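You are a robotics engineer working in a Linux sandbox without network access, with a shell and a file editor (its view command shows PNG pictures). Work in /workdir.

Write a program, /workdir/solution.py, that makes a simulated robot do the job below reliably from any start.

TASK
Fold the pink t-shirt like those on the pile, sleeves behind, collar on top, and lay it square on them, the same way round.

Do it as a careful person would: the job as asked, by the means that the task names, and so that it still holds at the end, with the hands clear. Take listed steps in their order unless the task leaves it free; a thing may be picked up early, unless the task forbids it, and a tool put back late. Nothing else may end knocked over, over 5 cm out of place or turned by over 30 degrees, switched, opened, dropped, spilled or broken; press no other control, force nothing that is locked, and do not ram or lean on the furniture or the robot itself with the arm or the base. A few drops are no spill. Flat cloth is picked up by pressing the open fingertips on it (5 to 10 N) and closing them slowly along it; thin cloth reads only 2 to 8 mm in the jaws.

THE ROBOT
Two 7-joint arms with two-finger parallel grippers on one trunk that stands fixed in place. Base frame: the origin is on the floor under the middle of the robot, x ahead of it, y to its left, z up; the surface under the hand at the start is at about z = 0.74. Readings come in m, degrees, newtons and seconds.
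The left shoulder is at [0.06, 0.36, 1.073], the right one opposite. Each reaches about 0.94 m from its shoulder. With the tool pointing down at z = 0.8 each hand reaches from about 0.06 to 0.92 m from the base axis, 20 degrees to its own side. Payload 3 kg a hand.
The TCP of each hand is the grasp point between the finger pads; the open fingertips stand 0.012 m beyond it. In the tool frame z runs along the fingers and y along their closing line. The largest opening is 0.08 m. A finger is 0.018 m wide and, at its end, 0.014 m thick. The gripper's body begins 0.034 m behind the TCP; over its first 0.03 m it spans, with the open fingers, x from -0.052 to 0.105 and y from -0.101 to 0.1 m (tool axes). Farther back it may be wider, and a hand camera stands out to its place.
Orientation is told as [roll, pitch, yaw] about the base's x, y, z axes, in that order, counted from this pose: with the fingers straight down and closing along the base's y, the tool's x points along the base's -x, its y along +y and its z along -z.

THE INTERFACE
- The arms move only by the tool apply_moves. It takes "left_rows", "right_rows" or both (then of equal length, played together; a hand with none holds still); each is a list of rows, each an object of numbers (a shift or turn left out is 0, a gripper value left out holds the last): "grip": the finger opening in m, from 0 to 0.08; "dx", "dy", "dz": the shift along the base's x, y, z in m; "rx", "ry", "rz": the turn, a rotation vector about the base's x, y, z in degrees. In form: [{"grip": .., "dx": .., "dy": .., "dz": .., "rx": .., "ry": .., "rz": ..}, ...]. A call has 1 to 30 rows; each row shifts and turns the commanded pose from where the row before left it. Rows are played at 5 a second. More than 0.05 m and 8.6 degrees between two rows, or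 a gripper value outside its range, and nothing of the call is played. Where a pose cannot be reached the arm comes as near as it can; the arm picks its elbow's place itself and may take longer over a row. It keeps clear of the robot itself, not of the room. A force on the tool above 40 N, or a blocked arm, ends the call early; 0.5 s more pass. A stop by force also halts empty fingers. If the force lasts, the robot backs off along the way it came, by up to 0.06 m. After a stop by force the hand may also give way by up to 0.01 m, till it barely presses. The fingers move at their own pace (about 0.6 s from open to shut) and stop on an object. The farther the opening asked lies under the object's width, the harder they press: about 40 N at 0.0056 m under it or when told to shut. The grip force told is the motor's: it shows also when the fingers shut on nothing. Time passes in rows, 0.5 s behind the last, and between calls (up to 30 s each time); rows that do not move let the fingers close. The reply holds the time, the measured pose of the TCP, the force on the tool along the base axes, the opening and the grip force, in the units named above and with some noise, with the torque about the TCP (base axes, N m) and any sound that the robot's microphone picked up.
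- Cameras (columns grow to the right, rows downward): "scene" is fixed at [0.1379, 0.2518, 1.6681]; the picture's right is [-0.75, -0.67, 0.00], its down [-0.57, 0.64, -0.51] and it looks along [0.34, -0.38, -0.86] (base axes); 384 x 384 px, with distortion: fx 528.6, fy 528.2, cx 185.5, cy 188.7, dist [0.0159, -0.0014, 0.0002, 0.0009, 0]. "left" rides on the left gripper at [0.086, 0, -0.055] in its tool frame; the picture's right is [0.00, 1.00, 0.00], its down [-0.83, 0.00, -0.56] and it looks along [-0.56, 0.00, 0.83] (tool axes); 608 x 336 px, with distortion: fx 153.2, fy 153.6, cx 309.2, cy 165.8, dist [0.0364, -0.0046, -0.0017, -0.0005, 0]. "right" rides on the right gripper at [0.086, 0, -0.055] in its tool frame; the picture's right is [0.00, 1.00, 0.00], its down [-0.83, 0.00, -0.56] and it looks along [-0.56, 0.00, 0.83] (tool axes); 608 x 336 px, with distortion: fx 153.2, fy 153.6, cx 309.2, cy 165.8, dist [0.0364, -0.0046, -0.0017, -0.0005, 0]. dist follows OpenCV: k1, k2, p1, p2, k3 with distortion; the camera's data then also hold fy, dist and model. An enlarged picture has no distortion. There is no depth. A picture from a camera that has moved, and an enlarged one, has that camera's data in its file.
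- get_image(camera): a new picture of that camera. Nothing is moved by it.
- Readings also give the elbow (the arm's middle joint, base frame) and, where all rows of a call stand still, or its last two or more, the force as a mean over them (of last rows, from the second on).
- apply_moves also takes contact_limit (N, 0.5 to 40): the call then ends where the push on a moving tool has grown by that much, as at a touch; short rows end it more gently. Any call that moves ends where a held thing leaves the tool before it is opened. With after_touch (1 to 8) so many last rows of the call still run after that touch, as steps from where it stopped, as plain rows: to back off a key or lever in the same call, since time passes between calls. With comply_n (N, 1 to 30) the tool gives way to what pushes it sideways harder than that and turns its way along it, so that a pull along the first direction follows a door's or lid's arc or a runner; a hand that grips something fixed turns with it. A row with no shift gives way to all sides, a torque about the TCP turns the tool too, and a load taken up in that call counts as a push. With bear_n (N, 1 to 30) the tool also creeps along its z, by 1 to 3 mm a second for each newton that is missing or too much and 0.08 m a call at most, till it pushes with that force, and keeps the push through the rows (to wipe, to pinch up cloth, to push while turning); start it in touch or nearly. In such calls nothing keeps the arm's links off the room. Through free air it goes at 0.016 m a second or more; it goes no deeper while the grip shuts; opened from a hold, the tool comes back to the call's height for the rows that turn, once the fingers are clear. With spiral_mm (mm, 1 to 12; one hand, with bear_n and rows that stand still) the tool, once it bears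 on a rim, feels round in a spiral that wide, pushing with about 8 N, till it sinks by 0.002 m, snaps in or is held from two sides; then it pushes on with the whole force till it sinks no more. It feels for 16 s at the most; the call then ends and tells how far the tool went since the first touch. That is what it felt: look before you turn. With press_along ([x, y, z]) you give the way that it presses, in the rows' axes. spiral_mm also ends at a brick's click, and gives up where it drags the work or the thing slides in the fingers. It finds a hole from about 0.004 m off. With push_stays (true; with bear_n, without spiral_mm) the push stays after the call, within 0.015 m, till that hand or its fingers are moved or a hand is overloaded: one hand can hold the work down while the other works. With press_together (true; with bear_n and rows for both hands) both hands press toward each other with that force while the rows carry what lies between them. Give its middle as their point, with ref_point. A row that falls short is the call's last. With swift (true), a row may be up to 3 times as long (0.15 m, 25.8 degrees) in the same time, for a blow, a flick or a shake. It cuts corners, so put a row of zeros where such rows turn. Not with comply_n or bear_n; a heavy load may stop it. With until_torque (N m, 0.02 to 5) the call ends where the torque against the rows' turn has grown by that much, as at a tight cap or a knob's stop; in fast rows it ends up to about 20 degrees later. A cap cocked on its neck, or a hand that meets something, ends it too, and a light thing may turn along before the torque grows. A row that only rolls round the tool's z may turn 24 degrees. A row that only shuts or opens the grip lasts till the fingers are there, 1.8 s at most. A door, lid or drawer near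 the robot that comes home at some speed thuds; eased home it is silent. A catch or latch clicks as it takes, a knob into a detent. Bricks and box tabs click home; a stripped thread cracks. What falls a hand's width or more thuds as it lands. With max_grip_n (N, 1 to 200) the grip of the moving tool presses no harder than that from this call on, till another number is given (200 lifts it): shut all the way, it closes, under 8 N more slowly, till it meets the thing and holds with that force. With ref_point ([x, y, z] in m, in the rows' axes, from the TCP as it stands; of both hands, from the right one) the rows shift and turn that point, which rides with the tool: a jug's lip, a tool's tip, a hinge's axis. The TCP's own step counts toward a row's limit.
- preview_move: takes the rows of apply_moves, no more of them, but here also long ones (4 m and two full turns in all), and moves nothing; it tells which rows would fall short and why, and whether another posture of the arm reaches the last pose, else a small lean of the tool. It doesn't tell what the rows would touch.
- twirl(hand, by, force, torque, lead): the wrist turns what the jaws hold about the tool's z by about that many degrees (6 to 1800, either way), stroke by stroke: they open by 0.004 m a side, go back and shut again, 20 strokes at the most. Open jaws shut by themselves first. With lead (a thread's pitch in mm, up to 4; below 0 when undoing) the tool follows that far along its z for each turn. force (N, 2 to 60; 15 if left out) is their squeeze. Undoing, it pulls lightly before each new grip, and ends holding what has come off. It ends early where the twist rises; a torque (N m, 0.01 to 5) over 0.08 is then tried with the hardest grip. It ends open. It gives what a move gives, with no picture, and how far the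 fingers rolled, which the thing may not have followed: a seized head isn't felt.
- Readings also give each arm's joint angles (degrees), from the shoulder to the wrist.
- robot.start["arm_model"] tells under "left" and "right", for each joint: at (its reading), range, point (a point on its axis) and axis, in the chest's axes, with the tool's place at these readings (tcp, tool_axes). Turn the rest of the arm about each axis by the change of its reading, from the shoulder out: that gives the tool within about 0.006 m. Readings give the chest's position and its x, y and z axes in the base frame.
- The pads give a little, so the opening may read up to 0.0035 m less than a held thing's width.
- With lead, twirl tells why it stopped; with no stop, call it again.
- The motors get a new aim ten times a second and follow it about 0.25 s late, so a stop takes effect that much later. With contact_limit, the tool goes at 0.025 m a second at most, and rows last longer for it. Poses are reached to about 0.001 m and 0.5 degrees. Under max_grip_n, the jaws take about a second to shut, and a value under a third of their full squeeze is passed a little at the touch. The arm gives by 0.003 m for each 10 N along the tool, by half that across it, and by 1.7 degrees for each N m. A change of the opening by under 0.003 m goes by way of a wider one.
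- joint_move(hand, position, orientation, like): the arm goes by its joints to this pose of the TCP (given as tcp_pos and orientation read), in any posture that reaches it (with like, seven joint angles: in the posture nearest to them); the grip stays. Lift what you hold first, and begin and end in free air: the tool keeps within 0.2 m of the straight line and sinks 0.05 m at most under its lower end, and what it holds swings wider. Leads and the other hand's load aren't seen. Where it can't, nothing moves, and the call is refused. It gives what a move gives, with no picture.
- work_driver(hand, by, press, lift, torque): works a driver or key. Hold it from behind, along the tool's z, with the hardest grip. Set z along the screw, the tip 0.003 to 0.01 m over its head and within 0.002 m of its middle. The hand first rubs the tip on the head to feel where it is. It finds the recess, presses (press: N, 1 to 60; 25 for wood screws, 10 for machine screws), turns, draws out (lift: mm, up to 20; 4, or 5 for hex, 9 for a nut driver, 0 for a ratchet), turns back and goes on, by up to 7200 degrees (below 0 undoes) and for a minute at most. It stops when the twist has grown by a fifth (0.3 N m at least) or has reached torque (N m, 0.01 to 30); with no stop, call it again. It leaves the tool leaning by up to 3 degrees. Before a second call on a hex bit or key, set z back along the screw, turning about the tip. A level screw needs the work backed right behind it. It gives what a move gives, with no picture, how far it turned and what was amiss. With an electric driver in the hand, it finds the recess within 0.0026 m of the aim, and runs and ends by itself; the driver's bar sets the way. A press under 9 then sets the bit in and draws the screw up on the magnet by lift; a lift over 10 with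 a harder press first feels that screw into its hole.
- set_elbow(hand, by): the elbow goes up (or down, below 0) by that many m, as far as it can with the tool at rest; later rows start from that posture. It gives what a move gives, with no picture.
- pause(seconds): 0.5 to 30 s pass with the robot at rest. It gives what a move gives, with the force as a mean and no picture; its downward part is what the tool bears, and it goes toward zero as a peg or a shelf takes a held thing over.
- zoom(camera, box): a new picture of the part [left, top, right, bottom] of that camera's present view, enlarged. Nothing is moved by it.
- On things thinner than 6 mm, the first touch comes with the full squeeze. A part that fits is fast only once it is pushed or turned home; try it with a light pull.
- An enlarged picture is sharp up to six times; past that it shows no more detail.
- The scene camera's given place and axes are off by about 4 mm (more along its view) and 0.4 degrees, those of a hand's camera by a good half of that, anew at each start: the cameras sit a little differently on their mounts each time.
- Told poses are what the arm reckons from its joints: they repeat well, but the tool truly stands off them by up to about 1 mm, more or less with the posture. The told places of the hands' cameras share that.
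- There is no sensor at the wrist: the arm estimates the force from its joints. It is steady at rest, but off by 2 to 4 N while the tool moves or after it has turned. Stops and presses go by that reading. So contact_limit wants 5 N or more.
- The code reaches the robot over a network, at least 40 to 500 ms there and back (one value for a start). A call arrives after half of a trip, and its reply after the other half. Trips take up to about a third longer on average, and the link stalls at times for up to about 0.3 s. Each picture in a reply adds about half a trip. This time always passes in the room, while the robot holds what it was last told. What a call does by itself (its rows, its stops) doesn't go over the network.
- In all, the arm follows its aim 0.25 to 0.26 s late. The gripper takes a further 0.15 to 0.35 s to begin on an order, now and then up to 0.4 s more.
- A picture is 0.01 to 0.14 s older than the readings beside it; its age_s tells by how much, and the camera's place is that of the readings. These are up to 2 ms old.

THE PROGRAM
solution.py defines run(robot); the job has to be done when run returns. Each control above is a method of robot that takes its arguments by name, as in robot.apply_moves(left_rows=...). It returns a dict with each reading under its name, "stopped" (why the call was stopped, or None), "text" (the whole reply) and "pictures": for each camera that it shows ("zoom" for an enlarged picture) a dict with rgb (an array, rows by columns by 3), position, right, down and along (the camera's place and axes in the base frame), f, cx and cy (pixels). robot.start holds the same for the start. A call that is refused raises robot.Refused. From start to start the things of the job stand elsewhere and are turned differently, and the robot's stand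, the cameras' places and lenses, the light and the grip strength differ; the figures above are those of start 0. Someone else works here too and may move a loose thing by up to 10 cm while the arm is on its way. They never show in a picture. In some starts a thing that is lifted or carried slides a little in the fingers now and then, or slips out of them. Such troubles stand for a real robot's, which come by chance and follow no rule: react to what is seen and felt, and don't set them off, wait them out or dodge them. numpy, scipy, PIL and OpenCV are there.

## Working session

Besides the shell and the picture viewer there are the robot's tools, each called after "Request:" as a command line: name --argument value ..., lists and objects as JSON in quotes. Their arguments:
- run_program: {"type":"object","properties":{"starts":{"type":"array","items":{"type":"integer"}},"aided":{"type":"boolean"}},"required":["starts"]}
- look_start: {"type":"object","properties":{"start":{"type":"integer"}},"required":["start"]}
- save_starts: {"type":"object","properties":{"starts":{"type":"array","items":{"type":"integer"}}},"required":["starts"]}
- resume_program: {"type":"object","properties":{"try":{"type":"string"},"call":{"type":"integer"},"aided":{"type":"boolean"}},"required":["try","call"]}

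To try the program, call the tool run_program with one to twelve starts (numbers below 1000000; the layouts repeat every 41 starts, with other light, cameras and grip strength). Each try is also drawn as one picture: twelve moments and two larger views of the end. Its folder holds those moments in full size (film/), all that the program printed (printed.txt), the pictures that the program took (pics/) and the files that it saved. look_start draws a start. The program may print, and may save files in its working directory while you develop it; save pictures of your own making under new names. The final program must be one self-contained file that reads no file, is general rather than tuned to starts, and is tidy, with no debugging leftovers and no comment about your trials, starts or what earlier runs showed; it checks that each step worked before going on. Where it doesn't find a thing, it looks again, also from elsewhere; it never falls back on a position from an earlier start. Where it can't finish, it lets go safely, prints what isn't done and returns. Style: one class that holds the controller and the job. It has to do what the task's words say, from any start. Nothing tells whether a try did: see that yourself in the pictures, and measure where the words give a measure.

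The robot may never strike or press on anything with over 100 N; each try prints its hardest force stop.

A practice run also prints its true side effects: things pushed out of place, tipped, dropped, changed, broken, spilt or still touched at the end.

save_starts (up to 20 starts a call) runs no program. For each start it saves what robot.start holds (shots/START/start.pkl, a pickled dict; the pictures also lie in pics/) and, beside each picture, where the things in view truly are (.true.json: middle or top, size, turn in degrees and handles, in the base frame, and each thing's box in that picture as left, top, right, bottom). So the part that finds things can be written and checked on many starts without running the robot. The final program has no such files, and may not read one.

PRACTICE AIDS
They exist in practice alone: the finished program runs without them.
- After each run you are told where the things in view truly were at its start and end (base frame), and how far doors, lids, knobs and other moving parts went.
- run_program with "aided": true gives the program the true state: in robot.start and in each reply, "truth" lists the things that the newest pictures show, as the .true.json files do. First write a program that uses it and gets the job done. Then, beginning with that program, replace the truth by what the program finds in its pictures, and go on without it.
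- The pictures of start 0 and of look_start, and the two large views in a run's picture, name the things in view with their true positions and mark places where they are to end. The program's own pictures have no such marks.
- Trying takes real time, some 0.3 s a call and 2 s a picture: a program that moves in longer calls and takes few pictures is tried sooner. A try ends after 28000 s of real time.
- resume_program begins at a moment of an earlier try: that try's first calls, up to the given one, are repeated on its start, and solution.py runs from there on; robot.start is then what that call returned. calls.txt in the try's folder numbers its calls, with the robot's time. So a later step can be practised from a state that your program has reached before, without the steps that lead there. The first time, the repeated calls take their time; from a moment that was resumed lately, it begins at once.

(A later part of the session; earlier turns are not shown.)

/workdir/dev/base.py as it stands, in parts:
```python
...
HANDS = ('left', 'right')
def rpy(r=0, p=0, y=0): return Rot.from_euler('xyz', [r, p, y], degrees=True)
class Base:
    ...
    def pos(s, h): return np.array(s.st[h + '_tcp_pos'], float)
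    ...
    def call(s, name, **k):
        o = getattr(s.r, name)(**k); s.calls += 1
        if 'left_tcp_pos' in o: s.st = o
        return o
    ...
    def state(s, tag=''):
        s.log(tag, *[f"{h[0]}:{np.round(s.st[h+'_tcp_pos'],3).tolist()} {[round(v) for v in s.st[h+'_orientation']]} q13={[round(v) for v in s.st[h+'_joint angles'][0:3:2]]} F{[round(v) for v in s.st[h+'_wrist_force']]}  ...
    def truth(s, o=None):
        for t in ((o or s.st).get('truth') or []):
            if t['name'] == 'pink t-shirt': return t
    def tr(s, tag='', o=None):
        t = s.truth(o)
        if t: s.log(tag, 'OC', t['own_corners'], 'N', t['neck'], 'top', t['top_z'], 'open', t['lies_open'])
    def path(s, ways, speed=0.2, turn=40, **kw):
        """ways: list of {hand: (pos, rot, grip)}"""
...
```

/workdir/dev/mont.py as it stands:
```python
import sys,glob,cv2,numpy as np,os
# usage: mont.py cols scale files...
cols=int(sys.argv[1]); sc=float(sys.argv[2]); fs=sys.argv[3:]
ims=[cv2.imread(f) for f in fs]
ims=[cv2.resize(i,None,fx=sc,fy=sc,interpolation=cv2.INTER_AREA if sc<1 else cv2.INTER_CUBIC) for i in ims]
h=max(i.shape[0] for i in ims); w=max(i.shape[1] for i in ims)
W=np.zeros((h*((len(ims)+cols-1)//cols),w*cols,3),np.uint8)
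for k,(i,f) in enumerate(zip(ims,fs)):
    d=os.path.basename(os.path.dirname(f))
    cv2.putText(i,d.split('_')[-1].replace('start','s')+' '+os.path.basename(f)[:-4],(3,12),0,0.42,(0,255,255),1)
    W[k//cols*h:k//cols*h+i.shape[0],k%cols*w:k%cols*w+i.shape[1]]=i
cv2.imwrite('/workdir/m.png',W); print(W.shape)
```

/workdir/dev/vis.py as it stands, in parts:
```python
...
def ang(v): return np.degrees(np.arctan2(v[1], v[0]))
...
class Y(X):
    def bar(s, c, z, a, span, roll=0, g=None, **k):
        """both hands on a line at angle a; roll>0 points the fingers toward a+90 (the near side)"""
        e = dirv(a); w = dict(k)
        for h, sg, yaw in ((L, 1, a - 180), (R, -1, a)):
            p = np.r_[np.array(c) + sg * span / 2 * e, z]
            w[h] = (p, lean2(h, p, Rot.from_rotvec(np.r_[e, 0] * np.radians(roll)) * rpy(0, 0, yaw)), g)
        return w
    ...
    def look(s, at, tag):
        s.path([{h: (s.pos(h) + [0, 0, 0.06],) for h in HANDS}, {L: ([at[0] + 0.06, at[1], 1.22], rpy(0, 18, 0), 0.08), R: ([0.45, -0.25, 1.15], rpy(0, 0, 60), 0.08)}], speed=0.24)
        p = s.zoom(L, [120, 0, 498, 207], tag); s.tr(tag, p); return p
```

View /workdir/m.png

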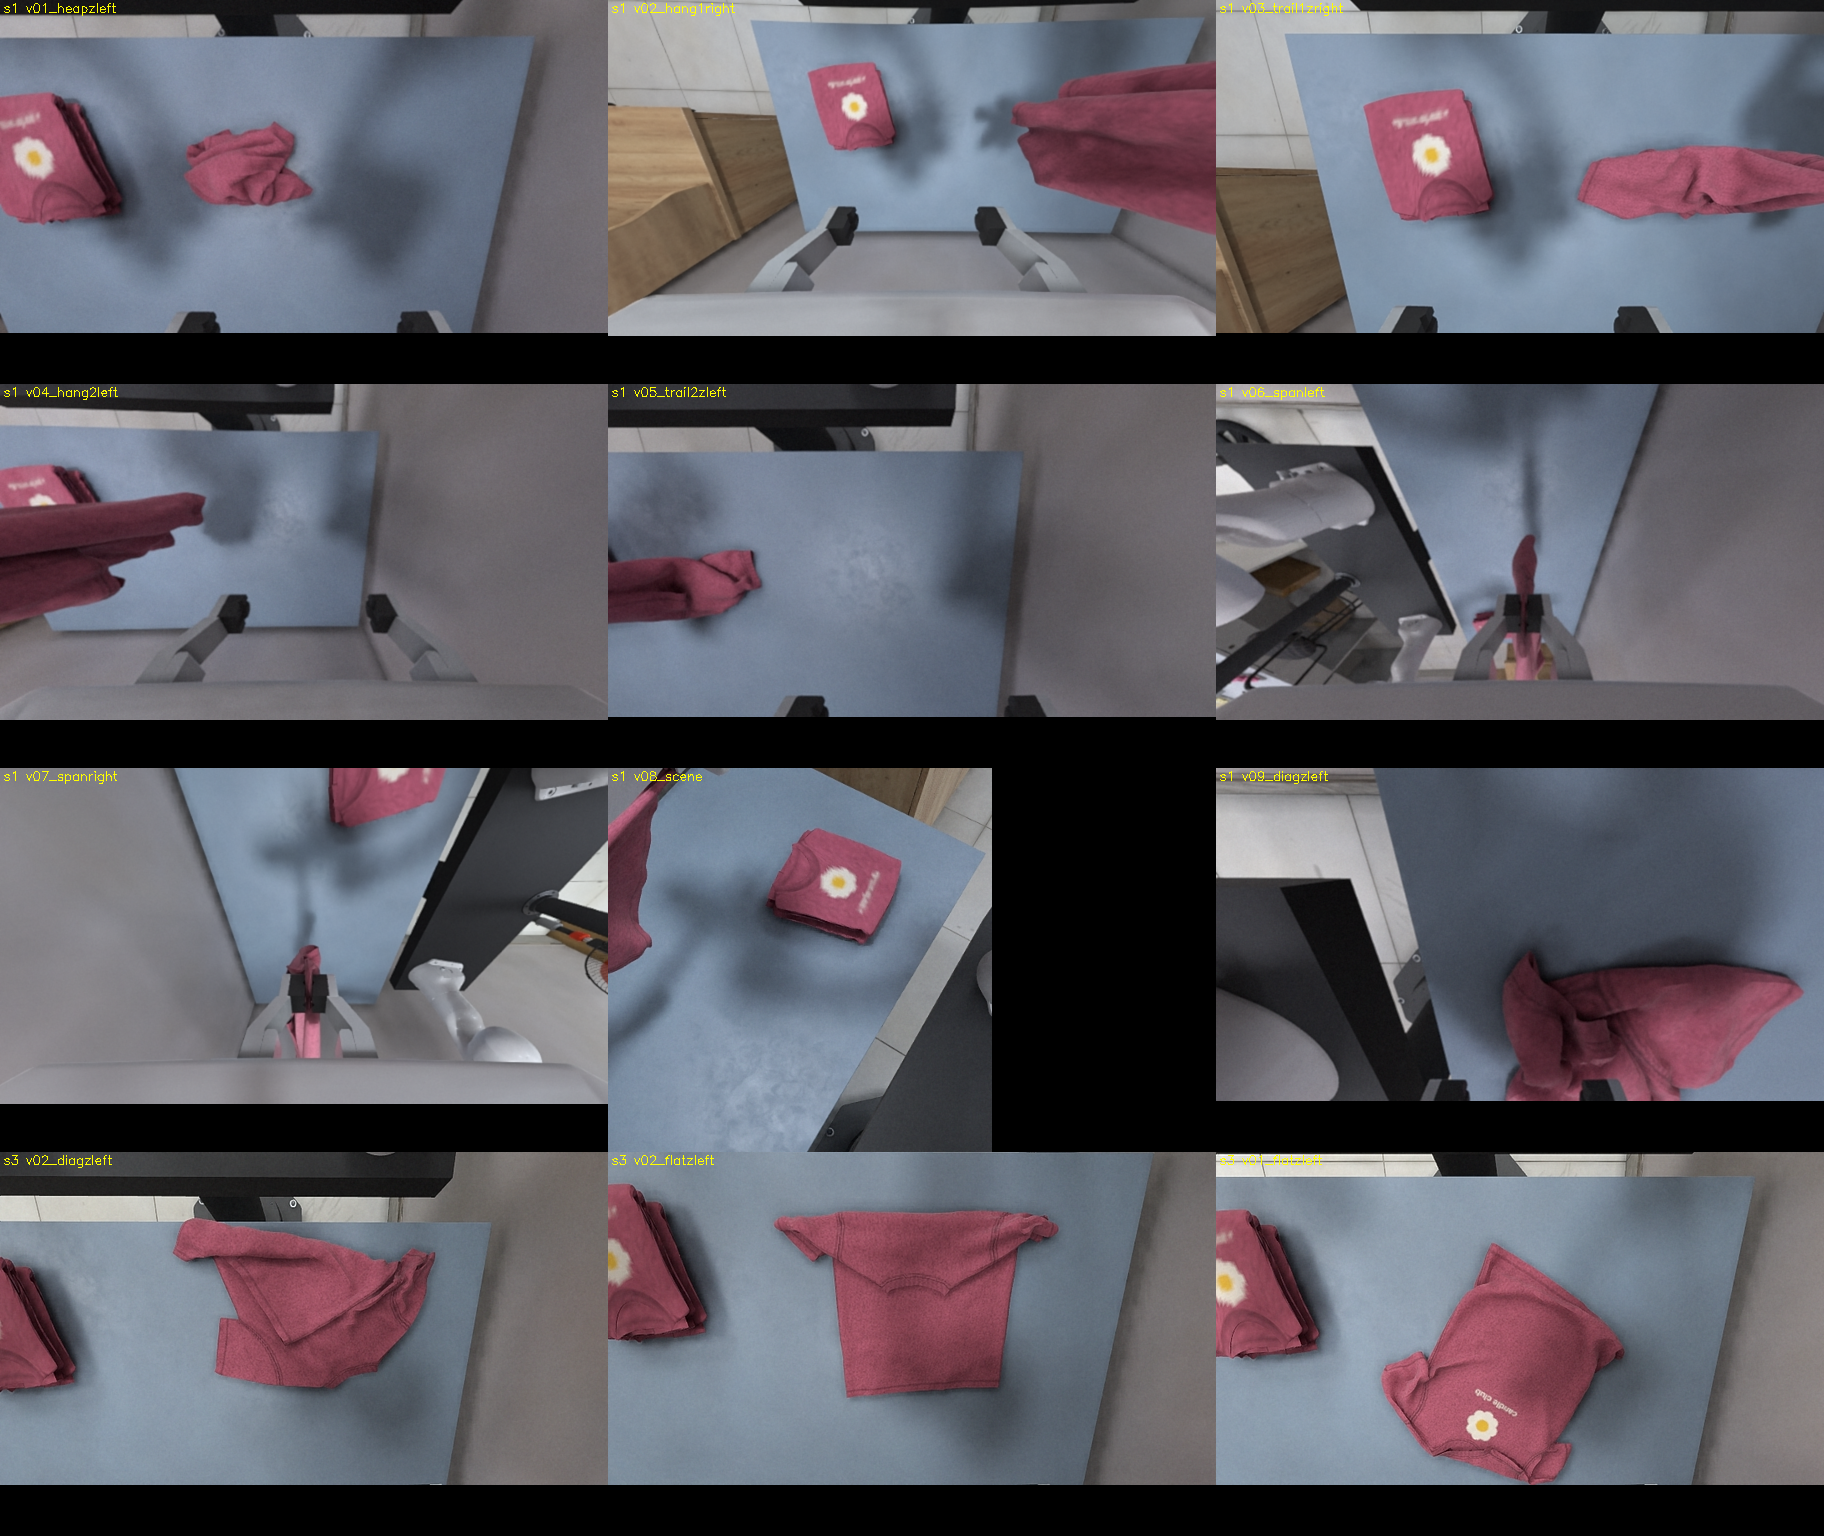

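```bash
cd /workdir; python3 dev/mont.py 3 1 runs/006_start3/v02*.png runs/008_start3/v01*.png runs/009_start3/v02*.png runs/011_start3/v01*.png runs/013_start3/v0[1-5]*.png runs/004_start{3,14,19}/v03*.png runs/004_start{3,14,19}/v05*.png; cat runs/004_start1/printed.txt | cut -c1-420 | head -40
```

```text
(1665, 1824, 3)
[2 t=2.0 w=4] heap {'name': 'pink t-shirt', 'centre': [0.474, 0.058, 0.765], 'corners': [[0.401, 0.162, 0.756], [0.426, -0.053, 0.752], [0.531, -0.038, 0.756], [0.526, 0.199, 0.744]], 'top_z': 0.824, 'own_corners': [[0.396, 0.022, 0.742], [0.486, 0.027, 0.754], [0.412, 0.139, 0.741], [0.49, -0.015, 0.741]], 'lies_open': 0.19, 'neck': [0.498, 0.165, 0.743]}
[4 t=8.6 w=16] stopped stopped in row 1 (left hand): the force on the tool passed its limit at 40 N (the readings are from after the stop); the commanded pose is now the measured one
[4 t=8.6 w=16] touch l:[0.5134, 0.1837, 0.7522] [0.2, 0.0, -104.5] F[-0.9, -0.4, 2.1] o=0.05 g=0.5 r:[0.5489, -0.1506, 1.2] [0.1, 17.8, -0.1] F[0.8, 0.8, -0.5] o=0.0799 g=0.1 stopped in row 1 (left hand): the force on the tool passed its limit at 40 N (the readings are from after the stop); the commanded pose is now the measured one
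[5 t=10.5 w=32] shut l:[0.5136, 0.1836, 0.7521] [0.1, 0.0, -104.5] F[-2.2, 0.7, 8.5] o=0.0037 g=39.7 r:[0.5487, -0.1507, 1.2001] [0.1, 17.8, -0.1] F[1.6, 0.4, -0.9] o=0.0799 g=0.0 None
[6 t=14.1 w=80] up l:[0.4995, 0.121, 1.4175] [3.6, -1.9, -90.1] F[0.0, -0.5, -2.9] o=0.0037 g=39.8 r:[0.549, -0.1505, 1.2] [0.1, 17.8, -0.1] F[1.6, -0.2, -1.0] o=0.0799 g=0.0 None
[7 t=14.1 w=84] {'name': 'pink t-shirt', 'centre': [0.497, 0.079, 1.203], 'corners': [[0.449, 0.001, 0.994], [0.575, 0.027, 1.052], [0.575, 0.107, 1.121], [0.436, 0.148, 1.242]], 'top_z': 1.436, 'own_corners': [[0.522, 0.043, 0.95], [0.467, 0.087, 0.986], [0.443, 0.153, 1.243], [0.524, 0.116, 1.121]], 'lies_open': 0.1, 'neck': [0.495, 0.108, 1.401]}
[9 t=18.8 w=133] trail1 {'name': 'pink t-shirt', 'centre': [0.5, 0.212, 0.796], 'corners': [[0.445, 0.344, 0.78], [0.46, -0.009, 0.745], [0.54, -0.037, 0.745], [0.561, 0.295, 0.794]], 'top_z': 0.968, 'own_corners': [[0.53, -0.032, 0.742], [0.473, 0.093, 0.742], [0.453, 0.347, 0.768], [0.534, 0.219, 0.741]], 'lies_open': 0.26, 'neck': [0.497, 0.316, 0.93]}
[11 t=24.7 w=172] stopped stopped in row 1 (right hand): the force on the tool changed by as much as was asked; the commanded pose now lies on the row's line, as far along as the tool got
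[11 t=24.7 w=172] touch l:[0.4996, 0.3294, 0.9494] [0.2, -0.2, -89.8] F[0.3, -0.2, -0.4] o=0.0037 g=40.2 r:[0.5256, -0.022, 0.7536] [-0.1, 0.2, -65.0] F[2.2, -1.1, 0.2] o=0.05 g=0.5 stopped in row 1 (right hand): the force on the tool changed by as much as was asked; the commanded pose now lies on the row's line, as far along as the tool got
[12 t=30.5 w=229] shut l:[0.4995, 0.3295, 0.9494] [0.2, -0.2, -89.8] F[-0.1, -0.7, -0.9] o=0.0037 g=39.7 r:[0.5257, -0.0217, 0.7533] [-0.1, 0.2, -65.0] F[2.3, 0.0, 6.4] o=0.0044 g=13.1 None
[14 t=36.4 w=295] up l:[0.4995, 0.4208, 1.201] [0.0, 17.8, 0.2] F[1.3, 0.8, 0.3] o=0.0795 g=0.0 r:[0.5, 0.1201, 1.4178] [-7.1, -29.2, 62.1] F[0.1, -1.9, 1.7] o=0.0041 g=13.4 None
[15 t=36.4 w=298] {'name': 'pink t-shirt', 'centre': [0.491, 0.117, 1.098], 'corners': [[0.418, 0.099, 0.915], [0.52, 0.04, 0.958], [0.564, 0.15, 1.085], [0.413, 0.208, 0.915]], 'top_z': 1.428, 'own_corners': [[0.507, 0.131, 1.413], [0.482, 0.163, 1.103], [0.515, 0.069, 0.861], [0.559, 0.116, 1.039]], 'lies_open': 0.12, 'neck': [0.452, 0.209, 0.939]}
[17 t=40.5 w=335] trail2 {'name': 'pink t-shirt', 'centre': [0.498, -0.083, 0.827], 'corners': [[0.414, 0.062, 0.747], [0.497, -0.16, 0.876], [0.565, -0.141, 0.748], [0.495, 0.062, 0.742]], 'top_z': 1.103, 'own_corners': [[0.5, -0.092, 1.088], [0.498, -0.049, 0.802], [0.536, -0.037, 0.741], [0.557, -0.132, 0.741]], 'lies_open': 0.14, 'neck': [0.461, 0.062, 0.742]}
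[19 t=46.8 w=398] stopped stopped in row 1 (left hand): the force on the tool changed by as much as was asked; the commanded pose now lies on the row's line, as far along as the tool got
[19 t=46.8 w=398] touch l:[0.4288, 0.0489, 0.7537] [-0.1, 0.0, -48.3] F[0.8, -0.7, 1.3] o=0.0496 g=0.6 r:[0.4995, -0.1004, 1.0993] [-0.1, 0.0, 89.9] F[2.1, -0.7, 2.1] o=0.0041 g=12.8 stopped in row 1 (left hand): the force on the tool changed by as much as was asked; the commanded pose now lies on the row's line, as far along as the tool got
[20 t=49.7 w=430] shut l:[0.4286, 0.0487, 0.7534] [0.2, -0.2, -48.6] F[1.8, -0.9, 7.4] o=0.0041 g=39.9 r:[0.4994, -0.1004, 1.0993] [-0.1, 0.0, 89.9] F[1.2, -1.4, 1.8] o=0.0041 g=12.8 None
[21 t=53.5 w=483] both l:[0.6205, 0.3808, 1.1977] [-0.4, 0.2, -89.8] F[-0.6, -3.0, -2.4] o=0.0041 g=39.3 r:[0.6194, -0.1008, 1.2002] [0.0, -0.1, 89.9] F[0.8, -0.5, 1.8] o=0.0041 g=13.4 None
[21 t=53.5 w=483] {'name': 'pink t-shirt', 'centre': [0.624, 0.158, 1.097], 'corners': [[0.62, 0.398, 1.2], [0.61, -0.118, 1.188], [0.621, -0.123, 1.183], [0.62, 0.398, 1.2]], 'top_z': 1.208, 'own_corners': [[0.619, -0.093, 1.189], [0.619, 0.006, 0.916], [0.644, 0.355, 0.999], [0.675, 0.16, 0.985]], 'lies_open': 0.16, 'neck': [0.625, 0.367, 1.171]}
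[22 t=54.6 w=501] span 0.500 l:[0.6196, 0.3889, 1.1992] [0.3, 0.0, -90.1] F[0.2, -3.0, -1.6] o=0.0041 g=39.9 r:[0.6205, -0.1091, 1.1991] [0.0, -0.1, 89.9] F[0.4, 1.5, 2.9] o=0.0041 g=12.7 None
[22 t=54.6 w=501] {'name': 'pink t-shirt', 'centre': [0.621, 0.158, 1.104], 'corners': [[0.62, 0.406, 1.202], [0.612, -0.124, 1.188], [0.63, -0.122, 1.179], [0.62, 0.406, 1.195]], 'top_z': 1.209, 'own_corners': [[0.62, -0.101, 1.188], [0.607, 0.008, 0.925], [0.638, 0.354, 1.0], [0.656, 0.156, 0.996]], 'lies_open': 0.15, 'neck': [0.623, 0.372, 1.175]}
[23 t=55.6 w=514] span 0.520 l:[0.6198, 0.3988, 1.2006] [-0.1, -0.3, -90.2] F[1.1, -6.2, -1.5] o=0.0041 g=40.2 r:[0.6193, -0.1187, 1.2004] [-0.1, -0.2, 89.9] F[1.0, 2.8, 3.0] o=0.0041 g=13.3 None
[23 t=55.6 w=514] {'name': 'pink t-shirt', 'centre': [0.621, 0.159, 1.114], 'corners': [[0.62, 0.416, 1.204], [0.61, -0.133, 1.188], [0.621, -0.139, 1.183], [0.62, 0.416, 1.204]], 'top_z': 1.211, 'own_corners': [[0.619, -0.11, 1.19], [0.601, 0.01, 0.942], [0.641, 0.35, 1.004], [0.661, 0.154, 1.013]], 'lies_open': 0.15, 'neck': [0.623, 0.381, 1.178]}
[24 t=56.6 w=523] span 0.540 l:[0.6207, 0.409, 1.1999] [0.0, 0.3, -89.8] F[0.9, -7.4, -1.7] o=0.0041 g=39.6 r:[0.6191, -0.1285, 1.2] [0.1, 0.2, 90.5] F[2.3, 3.8, 2.3] o=0.0041 g=13.0 None
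[24 t=56.6 w=523] {'name': 'pink t-shirt', 'centre': [0.622, 0.162, 1.119], 'corners': [[0.621, 0.427, 1.195], [0.62, -0.147, 1.189], [0.62, -0.147, 1.189], [0.621, 0.427, 1.195]], 'top_z': 1.21, 'own_corners': [[0.619, -0.12, 1.19], [0.602, 0.013, 0.951], [0.639, 0.361, 1.001], [0.661, 0.156, 1.022]], 'lies_open': 0.15, 'neck': [0.624, 0.39, 1.178]}
[25 t=57.7 w=537] span 0.560 l:[0.6202, 0.4184, 1.2004] [0.1, -0.1, -90.2] F[0.3, -11.1, -0.5] o=0.0041 g=39.7 r:[0.6204, -0.1381, 1.1998] [0.0, -0.3, 90.1] F[1.4, 9.2, 2.3] o=0.0041 g=13.6 None
[25 t=57.7 w=537] {'name': 'pink t-shirt', 'centre': [0.622, 0.164, 1.126], 'corners': [[0.62, 0.436, 1.196], [0.619, -0.155, 1.198], [0.636, -0.142, 1.179], [0.62, 0.436, 1.196]], 'top_z': 1.211, 'own_corners': [[0.62, -0.13, 1.19], [0.596, 0.021, 0.963], [0.635, 0.365, 1.001], [0.665, 0.158, 1.036]], 'lies_open': 0.15, 'neck': [0.623, 0.398, 1.181]}
[32 t=72.4 w=673] diag {'name': 'pink t-shirt', 'centre': [0.357, 0.235, 0.749], 'corners': [[0.235, -0.009, 0.748], [0.501, 0.047, 0.742], [0.49, 0.431, 0.749], [0.301, 0.458, 0.75]], 'top_z': 0.78, 'own_corners': [[0.276, -0.042, 0.743], [0.479, 0.045, 0.742], [0.48, 0.438, 0.741], [0.458, 0.204, 0.764]], 'lies_open': 0.51, 'neck': [0.327, 0.427, 0.751]}
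```

View /workdir/m.png

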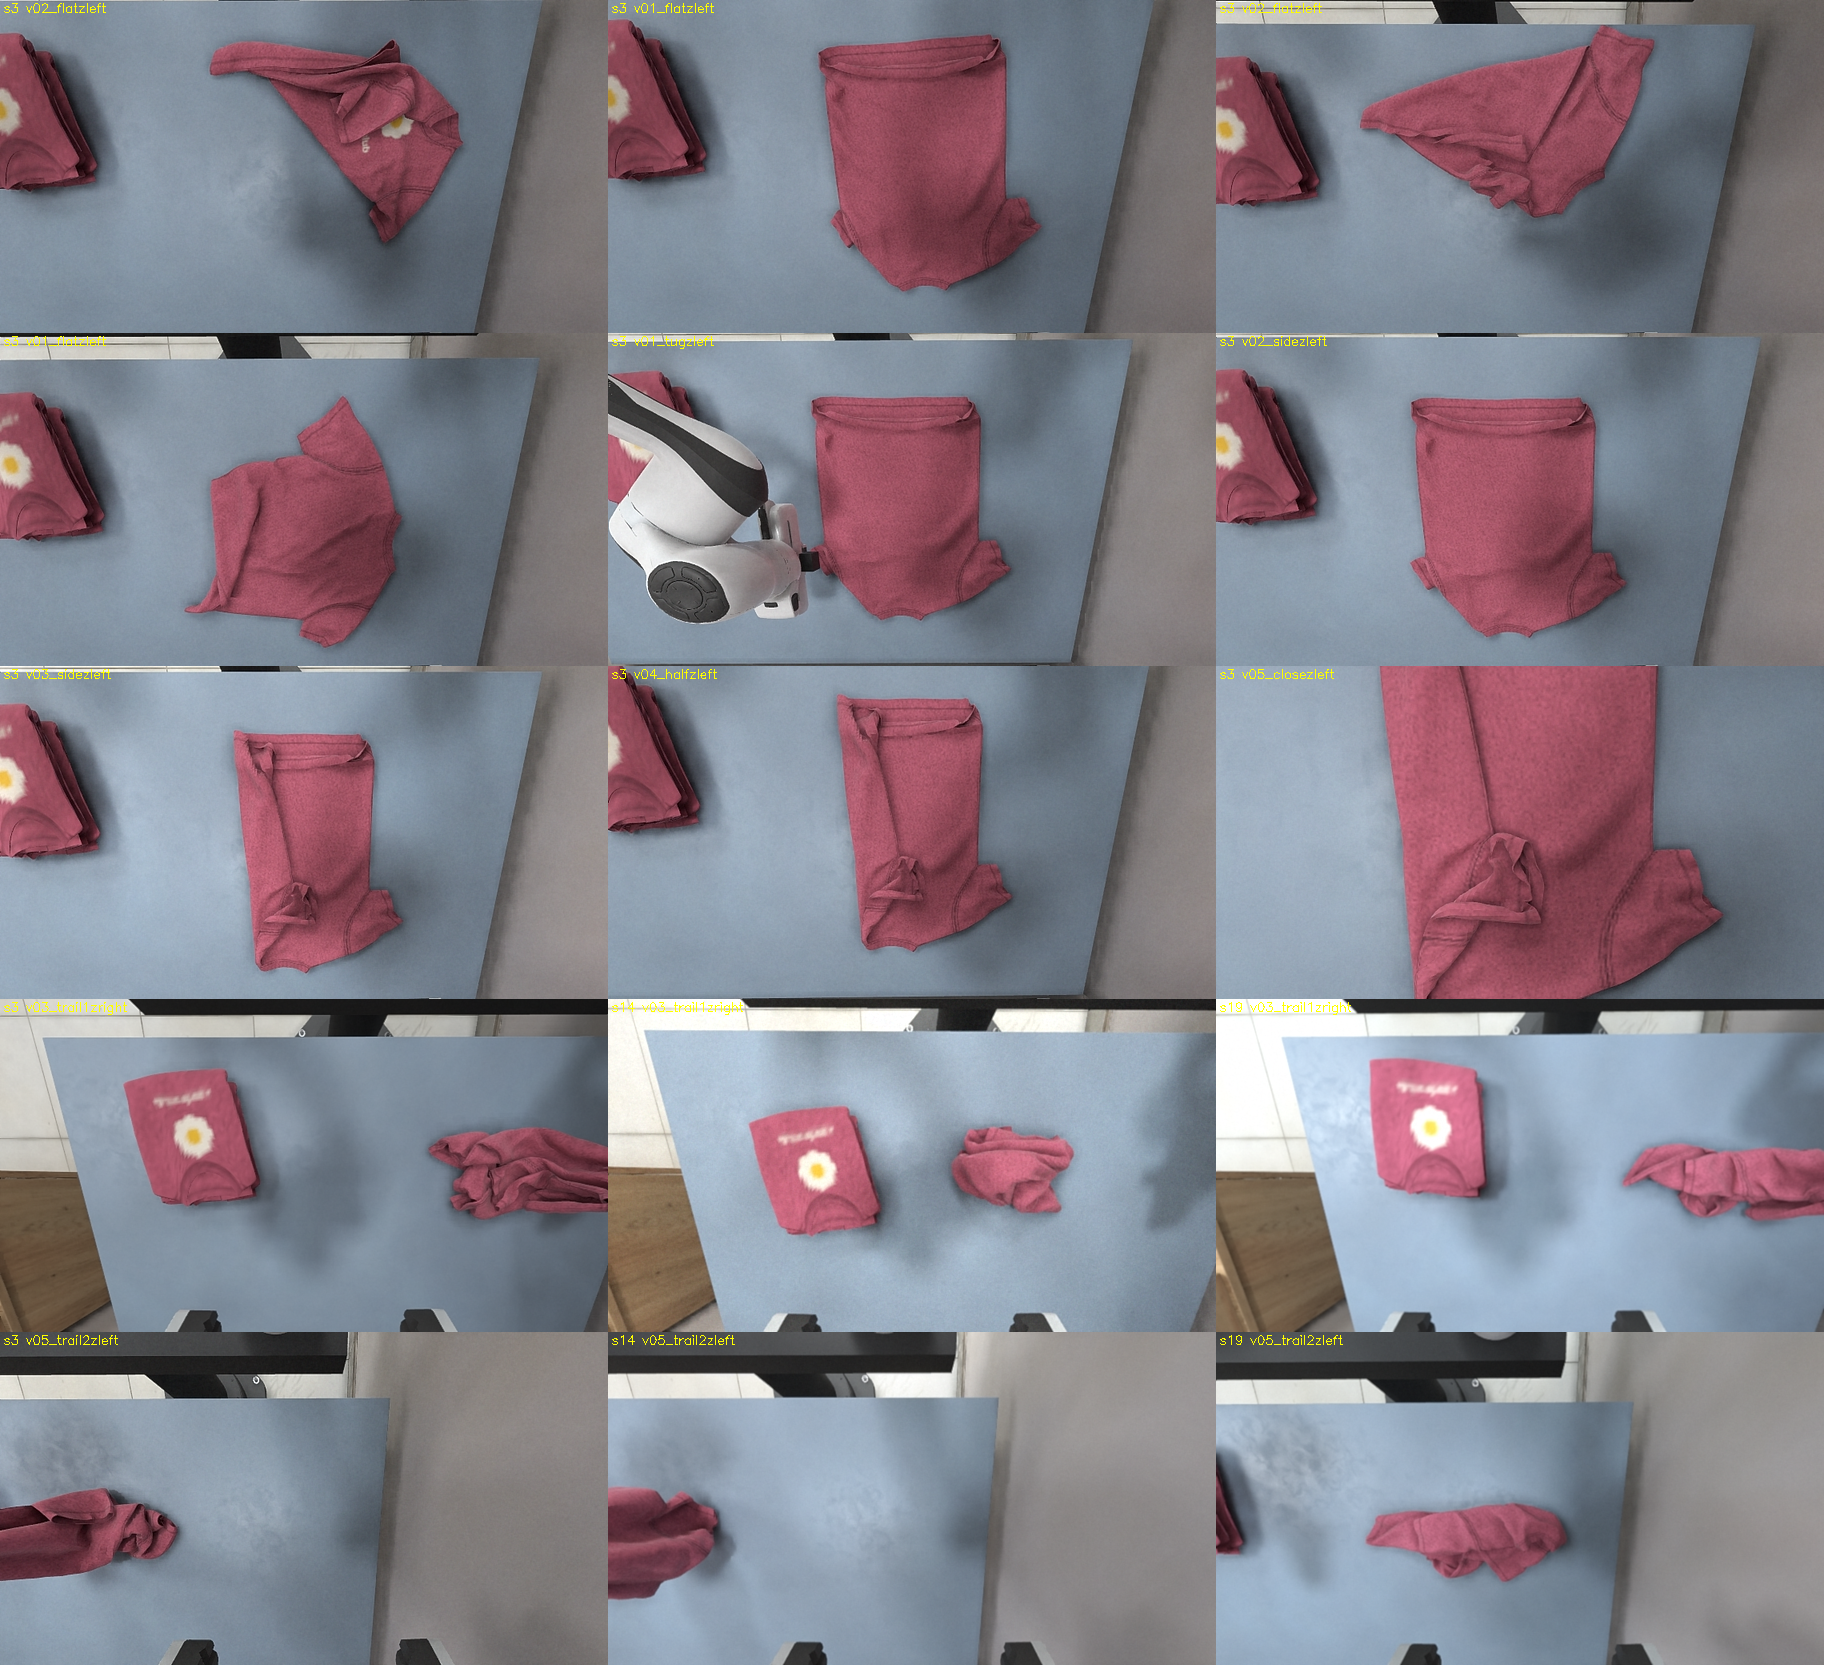

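```bash
cd /workdir; ls shots/0 shots/0/pics; python3 -c "
import json,glob
for s in range(20):
    th={}
    for f in glob.glob(f'shots/{s}/**/*.true.json',recursive=True):
        d=json.load(open(f))
        if s==0 and 'scene' in f: print(json.dumps(d)[:1800])
        for t in (d if isinstance(d,list) else d.get('things',[])): th[t['name']]=t
    print(s,[(k[:14],[round(x,2) for x in (v.get('centre') or v.get('middle') or v.get('top'))][:2], v.get('yaw',v.get('turn',''))) for k,v in th.items()])
"; cat runs/013_start3/log.txt | cut -c1-330; cat runs/014_start2/log.txt | cut -c1-400
```

```text
shots/0:
pics
start.pkl

shots/0/pics:
000_left.json
000_left.png
000_left.true.json
000_right.json
000_right.png
000_right.true.json
000_scene.json
000_scene.png
000_scene.true.json
{"time_s": 0.0, "things": [{"name": "pink t-shirt", "centre": [0.51, 0.083, 0.765], "corners": [[0.45, 0.195, 0.757], [0.449, -0.021, 0.752], [0.555, -0.02, 0.756], [0.579, 0.216, 0.744]], "top_z": 0.824, "own_corners": [[0.428, 0.056, 0.742], [0.518, 0.051, 0.754], [0.459, 0.171, 0.741], [0.517, 0.008, 0.741]], "lies_open": 0.19, "neck": [0.547, 0.186, 0.743], "box": [22, 212, 162, 331]}, {"name": "folded pink t-shirt", "centre": [0.464, -0.249, 0.792], "size": [0.215, 0.244, 0.021], "yaw": -76.0, "tilt": 0, "foot_top_z": [0.781, 0.802], "box": [162, 104, 302, 214]}, {"name": "folded pink t-shirt", "centre": [0.47, -0.249, 0.771], "size": [0.215, 0.244, 0.021], "yaw": -75.0, "tilt": 0, "foot_top_z": [0.759, 0.783], "box": [164, 153, 301, 216]}, {"name": "folded pink t-shirt", "centre": [0.475, -0.242, 0.75], "size": [0.215, 0.244, 0.021], "yaw": -78.0, "tilt": 0, "foot_top_z": [0.738, 0.762], "box": [160, 170, 264, 224]}]}
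0 [('pink t-shirt', [0.51, 0.08], ''), ('folded pink t-', [0.47, -0.24], -78.0)]
1 [('pink t-shirt', [0.47, 0.06], ''), ('folded pink t-', [0.47, -0.33], -82.0)]
2 [('pink t-shirt', [0.45, -0.09], ''), ('folded pink t-', [0.49, -0.43], -85.0)]
3 [('pink t-shirt', [0.46, 0.03], ''), ('folded pink t-', [0.43, -0.37], -83.0)]
4 [('pink t-shirt', [0.68, 0.04], ''), ('folded pink t-', [0.63, -0.26], -70.0)]
5 [('pink t-shirt', [0.56, 0.03], ''), ('folded pink t-', [0.57, -0.29], -71.0)]
6 [('pink t-shirt', [0.64, -0.01], ''), ('folded pink t-', [0.71, -0.28], -64.0)]
7 [('pink t-shirt', [0.41, 0.1], ''), ('folded pink t-', [0.42, -0.25], -105.0)]
8 [('pink t-shirt', [0.62, -0.03], ''), ('folded pink t-', [0.73, -0.42], -67.0)]
9 [('pink t-shirt', [0.56, 0.17], ''), ('folded pink t-', [0.57, -0.19], -79.0)]
10 [('pink t-shirt', [0.52, -0.09], ''), ('folded pink t-', [0.5, -0.39], -98.0)]
11 [('pink t-shirt', [0.51, -0.04], ''), ('folded pink t-', [0.5, -0.26], -76.0)]
12 [('pink t-shirt', [0.52, -0.01], ''), ('folded pink t-', [0.54, -0.41], -94.0)]
13 [('pink t-shirt', [0.52, 0.05], ''), ('folded pink t-', [0.49, -0.3], -107.0)]
14 [('pink t-shirt', [0.48, 0.04], ''), ('folded pink t-', [0.5, -0.34], -81.0)]
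15 [('pink t-shirt', [0.55, 0.1], ''), ('folded pink t-', [0.6, -0.21], -97.0)]
16 [('pink t-shirt', [0.63, 0.03], ''), ('folded pink t-', [0.64, -0.38], -88.0)]
17 [('pink t-shirt', [0.6, 0.02], ''), ('folded pink t-', [0.67, -0.25], -83.0)]
18 [('pink t-shirt', [0.43, -0.01], ''), ('folded pink t-', [0.48, -0.46], -86.0)]
19 [('pink t-shirt', [0.45, 0.04], ''), ('folded pink t-', [0.41, -0.34], -95.0)]
[1 t=131.5 w=6] over l:[0.63, 0.15, 1.221] [0, 18, 0] q13=[58, -90] F[2, 2, -1] o=0.08 g=0.0 r:[0.646, -0.011, 0.757] [0, 0, 90] q13=[10, 23] F[-1, 1, 0] o=0.0397 g=0.0 None
[2 t=133.3 w=16] shut l:[0.63, 0.15, 1.221] [0, 18, 0] q13=[58, -90] F[2, 2, -1] o=0.08 g=0.1 r:[0.646, -0.011, 0.755] [0, 0, 90] q13=[10, 23] F[0, 1, 5] o=0.0022 g=26.8 None
[2 t=133.3 w=16]  OC [[0.346, -0.016, 0.759], [0.324, 0.301, 0.76], [0.648, 0.421, 0.745], [0.652, 0.009, 0.744]] N [0.782, 0.179, 0.742] top 0.77 open 0.87
[5 t=142.6 w=67] TEXT ['left hand out of reach, approached as far as the arm can: row 2 (row 2: the arm is stretched; short by 0.01 m and 0.0 degrees)']
[6 t=142.6 w=69] tug OC [[0.341, -0.041, 0.759], [0.347, 0.275, 0.76], [0.675, 0.376, 0.745], [0.649, -0.048, 0.744]] N [0.792, 0.122, 0.742] top 0.767 open 0.89
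[8 t=150.2 w=77] over l:[0.629, 0.393, 0.757] [0, 0, -177] q13=[28, -28] F[0, -4, 0] o=0.035 g=0.1 r:[0.344, 0.31, 0.758] [0, 0, 3] q13=[53, 18] F[-2, 0, 4] o=0.0353 g=0.2 None
[9 t=151.8 w=85] shut l:[0.63, 0.393, 0.754] [0, 0, -177] q13=[27, -28] F[0, -3, 1] o=0.0 g=21.0 r:[0.344, 0.31, 0.757] [0, 0, 3] q13=[53, 18] F[-2, 1, 4] o=0.0 g=19.6 None
[9 t=151.8 w=85]  OC [[0.341, -0.041, 0.759], [0.342, 0.275, 0.755], [0.675, 0.376, 0.745], [0.649, -0.048, 0.744]] N [0.792, 0.122, 0.742] top 0.767 open 0.89
[10 t=155.1 w=90] folded l:[0.642, 0.17, 0.767] [0, 0, -177] q13=[40, -21] F[0, -4, 0] o=0.0 g=21.1 r:[0.348, 0.222, 0.767] [0, 0, 3] q13=[46, 18] F[0, 0, 4] o=0.0 g=19.8 None
[14 t=164.6 w=102] side OC [[0.341, -0.041, 0.759], [0.342, 0.275, 0.755], [0.675, 0.376, 0.745], [0.649, -0.048, 0.744]] N [0.792, 0.122, 0.742] top 0.767 open 0.89
[16 t=172.3 w=111] over l:[0.654, -0.057, 0.76] [0, 0, -177] q13=[48, -17] F[0, -2, 4] o=0.0357 g=0.6 r:[0.359, -0.004, 0.758] [0, 0, 3] q13=[27, 17] F[-1, 0, 5] o=0.0344 g=0.1 None
[17 t=174.8 w=133] shut l:[0.654, -0.057, 0.76] [0, 0, -177] q13=[48, -17] F[0, -2, 6] o=0.0025 g=26.5 r:[0.359, -0.004, 0.757] [0, 0, 3] q13=[28, 17] F[-2, 1, 5] o=0.0019 g=26.9 None
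[17 t=174.8 w=133]  OC [[0.338, -0.022, 0.752], [0.346, 0.268, 0.756], [0.684, 0.363, 0.745], [0.652, -0.064, 0.741]] N [0.795, 0.107, 0.742] top 0.766 open 0.88
[18 t=178.0 w=160] folded l:[0.641, 0.165, 0.765] [0, 0, -177] q13=[37, -18] F[1, -4, 1] o=0.0025 g=27.0 r:[0.356, 0.082, 0.766] [0, 0, 3] q13=[32, 20] F[-1, 0, 5] o=0.0019 g=26.2 None
[22 t=188.4 w=193] side OC [[0.347, 0.047, 0.744], [0.346, 0.27, 0.755], [0.684, 0.363, 0.745], [0.675, 0.167, 0.767]] N [0.796, 0.108, 0.742] top 0.783 open 0.69
[23 t=193.7 w=205] over l:[0.319, 0.237, 0.762] [-9, 5, -87] q13=[56, -21] F[1, -3, 0] o=0.0453 g=0.1 r:[0.327, 0.067, 0.762] [0, 0, 93] q13=[38, 16] F[-2, 1, 0] o=0.0446 g=0.0 None
[24 t=195.5 w=218] shut l:[0.318, 0.236, 0.758] [-9, 5, -87] q13=[54, -19] F[1, -2, 0] o=0.0 g=21.2 r:[0.328, 0.066, 0.757] [0, 0, 93] q13=[39, 16] F[-2, 0, 0] o=0.0 g=21.0 None
[24 t=195.5 w=218]  OC [[0.347, 0.047, 0.744], [0.345, 0.27, 0.755], [0.684, 0.363, 0.745], [0.675, 0.167, 0.767]] N [0.796, 0.108, 0.742] top 0.783 open 0.69
[25 t=201.4 w=235] half l:[0.75, 0.259, 0.775] [0, 0, -87] q13=[11, -3] F[0, -1, 0] o=0.0 g=21.1 r:[0.758, 0.086, 0.774] [-15, -9, 94] q13=[24, 14] F[-1, 1, -1] o=0.0 g=20.7 None
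[28 t=206.8 w=246] half OC [[0.347, 0.047, 0.744], [0.345, 0.27, 0.755], [0.684, 0.363, 0.745], [0.675, 0.167, 0.767]] N [0.796, 0.108, 0.742] top 0.783 open 0.69
[1 t=2.3 w=2]  l:[0.6, 0.15, 1.22] [0, 16, 0] q13=[14, 6] F[0, 0, 0] o=0.08 g=0.0 r:[0.58, -0.299, 1.202] [0, 20, 0] q13=[2, 4] F[0, 1, 0] o=0.08 g=0.1 None
[7 t=7.6 w=9] [0.5507, 0.3709, 0.7599] [-0.67, 0.47, -0.03] 0]]
[8 t=8.7 w=10] [0.5509, 0.3709, 0.7563] [-0.2, 0.6, 0.38] 0]]
[9 t=9.9 w=11] [0.5507, 0.3708, 0.7539] [-0.14, 1.18, 0.92] 0]]
[10 t=10.6 w=12] [0.5508, 0.3708, 0.7562] [0.4, 0.6, 1.2]
[11 t=11.4 w=13] [0.5508, 0.3711, 0.7757] [-0.5, 0.7, -0.1]
```

```bash
cd /workdir; cat > dev/e10.py <<'E'
def run(robot):
    s = Y(robot)
    s.call('joint_move', hand=L, position=[0.55, 0.2, 1.0], orientation=[0, 0, -60], like=[12, 0, 0, 140, 0, 40, -50])
    c = np.array([0.56, 0.163])
    s.path([{L: ([*c, 0.82], rpy(0, 0, -90), 0.08)}, {L: ([*c, 0.756],), 'speed': 0.12}], speed=0.24)
    s.call('apply_moves', left_rows=[{}] * 4 + [{'dx': 0.006, 'dy': -0.012}] * 6 + [{'rz': 6.0}] * 10, bear_n=5); s.state('one'); s.tr()
    s.look([0.58, 0.1], 'one')
    t = s.truth(); c = np.array(t['centre'][:2]); a = ang(np.array(t['neck'][:2]) - c)
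    s.path([s.bar(c, 0.9, 40, 0.27, 0, 0.08), s.bar(c, 0.8, 40, 0.27), s.bar(c, 0.756, 40, 0.27, speed=0.12)], speed=0.24)
    s.path([s.bar(c, 0.756, 40, 0.27, n=4)] + [s.bar(c + np.array([0, 0.006 * k]), 0.756, 40 + 7.5 * k, 0.27) for k in range(1, 13)], bear_n=5); s.state('two'); s.tr()
    s.path([{h: (s.pos(h) + [0, 0, 0.06],) for h in HANDS}, s.bar(c, 1.0, 90, 0.35)])
    s.look([0.58, 0.15], 'two')
E
cat dev/base.py dev/vis.py dev/e10.py > solution.py
```

```text
(no output)
```

Request:
resume_program --try "008_start3" --call 58 --aided true

```text
start 3: the program ran to its end; ended at 159 s after 10 calls; force stops 0; side effects: none; picture: runs/015_start3/film.png
truly, at the start (base frame, m): pink t-shirt middle [0.455, 0.027, 0.765], its own corners (two of the hem, then the upper outer ends) [[0.372, 0.051, 0.742], [0.444, -0.004, 0.754], [0.462, 0.129, 0.741], [0.419, -0.039, 0.741]], the middle of its top edge [0.544, 0.092, 0.743], 19% lying open; folded pink t-shirt middle [0.422, -0.373, 0.792], turned -82.0 degrees; folded pink t-shirt middle [0.428, -0.374, 0.771], turned -80.0 degrees; folded pink t-shirt middle [0.433, -0.367, 0.75], turned -83.0 degrees
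truly, at the end (base frame, m): pink t-shirt middle [0.6, 0.169, 0.747], its own corners (two of the hem, then the upper outer ends) [[0.844, 0.044, 0.759], [0.564, -0.076, 0.76], [0.352, 0.205, 0.746], [0.714, 0.256, 0.747]], the middle of its top edge [0.523, 0.349, 0.742], 72% lying open; folded pink t-shirt middle [0.422, -0.373, 0.792], turned -82.0 degrees; folded pink t-shirt middle [0.428, -0.374, 0.771], turned -80.0 degrees; folded pink t-shirt middle [0.433, -0.367, 0.75], turned -83.0 degrees
```

```bash
cd /workdir; cat runs/015_start3/log.txt | cut -c1-300; python3 dev/mont.py 2 1.3 runs/015_start3/v0*.png
```

```text
[3 t=138.6 w=38] one l:[0.598, 0.089, 0.754] [0, 0, -30] q13=[38, -11] F[2, 2, 5] o=0.0797 g=0.0 r:[0.449, -0.3, 1.2] [0, 18, 0] q13=[-12, 17] F[-1, 0, 5] o=0.0797 g=0.2 None
[3 t=138.6 w=38]  OC [[0.479, -0.152, 0.759], [0.357, 0.13, 0.76], [0.636, 0.338, 0.746], [0.683, -0.01, 0.747]] N [0.774, 0.164, 0.743] top 0.777 open 0.69
[5 t=141.7 w=49] one OC [[0.479, -0.152, 0.759], [0.356, 0.13, 0.76], [0.633, 0.339, 0.746], [0.684, -0.01, 0.746]] N [0.774, 0.164, 0.743] top 0.776 open 0.7
[7 t=151.6 w=79] two l:[0.511, 0.272, 0.756] [0, 0, -50] q13=[30, -14] F[2, 1, 7] o=0.0797 g=0.0 r:[0.685, 0.063, 0.755] [0, 0, 130] q13=[13, 33] F[-1, -1, 4] o=0.0797 g=0.0 None
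[7 t=151.6 w=79]  OC [[0.844, 0.044, 0.759], [0.564, -0.076, 0.76], [0.353, 0.207, 0.746], [0.715, 0.256, 0.747]] N [0.526, 0.349, 0.742] top 0.773 open 0.72
[10 t=157.9 w=89] two OC [[0.844, 0.044, 0.759], [0.564, -0.076, 0.76], [0.352, 0.205, 0.746], [0.714, 0.256, 0.747]] N [0.523, 0.349, 0.742] top 0.773 open 0.72
(433, 1580, 3)
```

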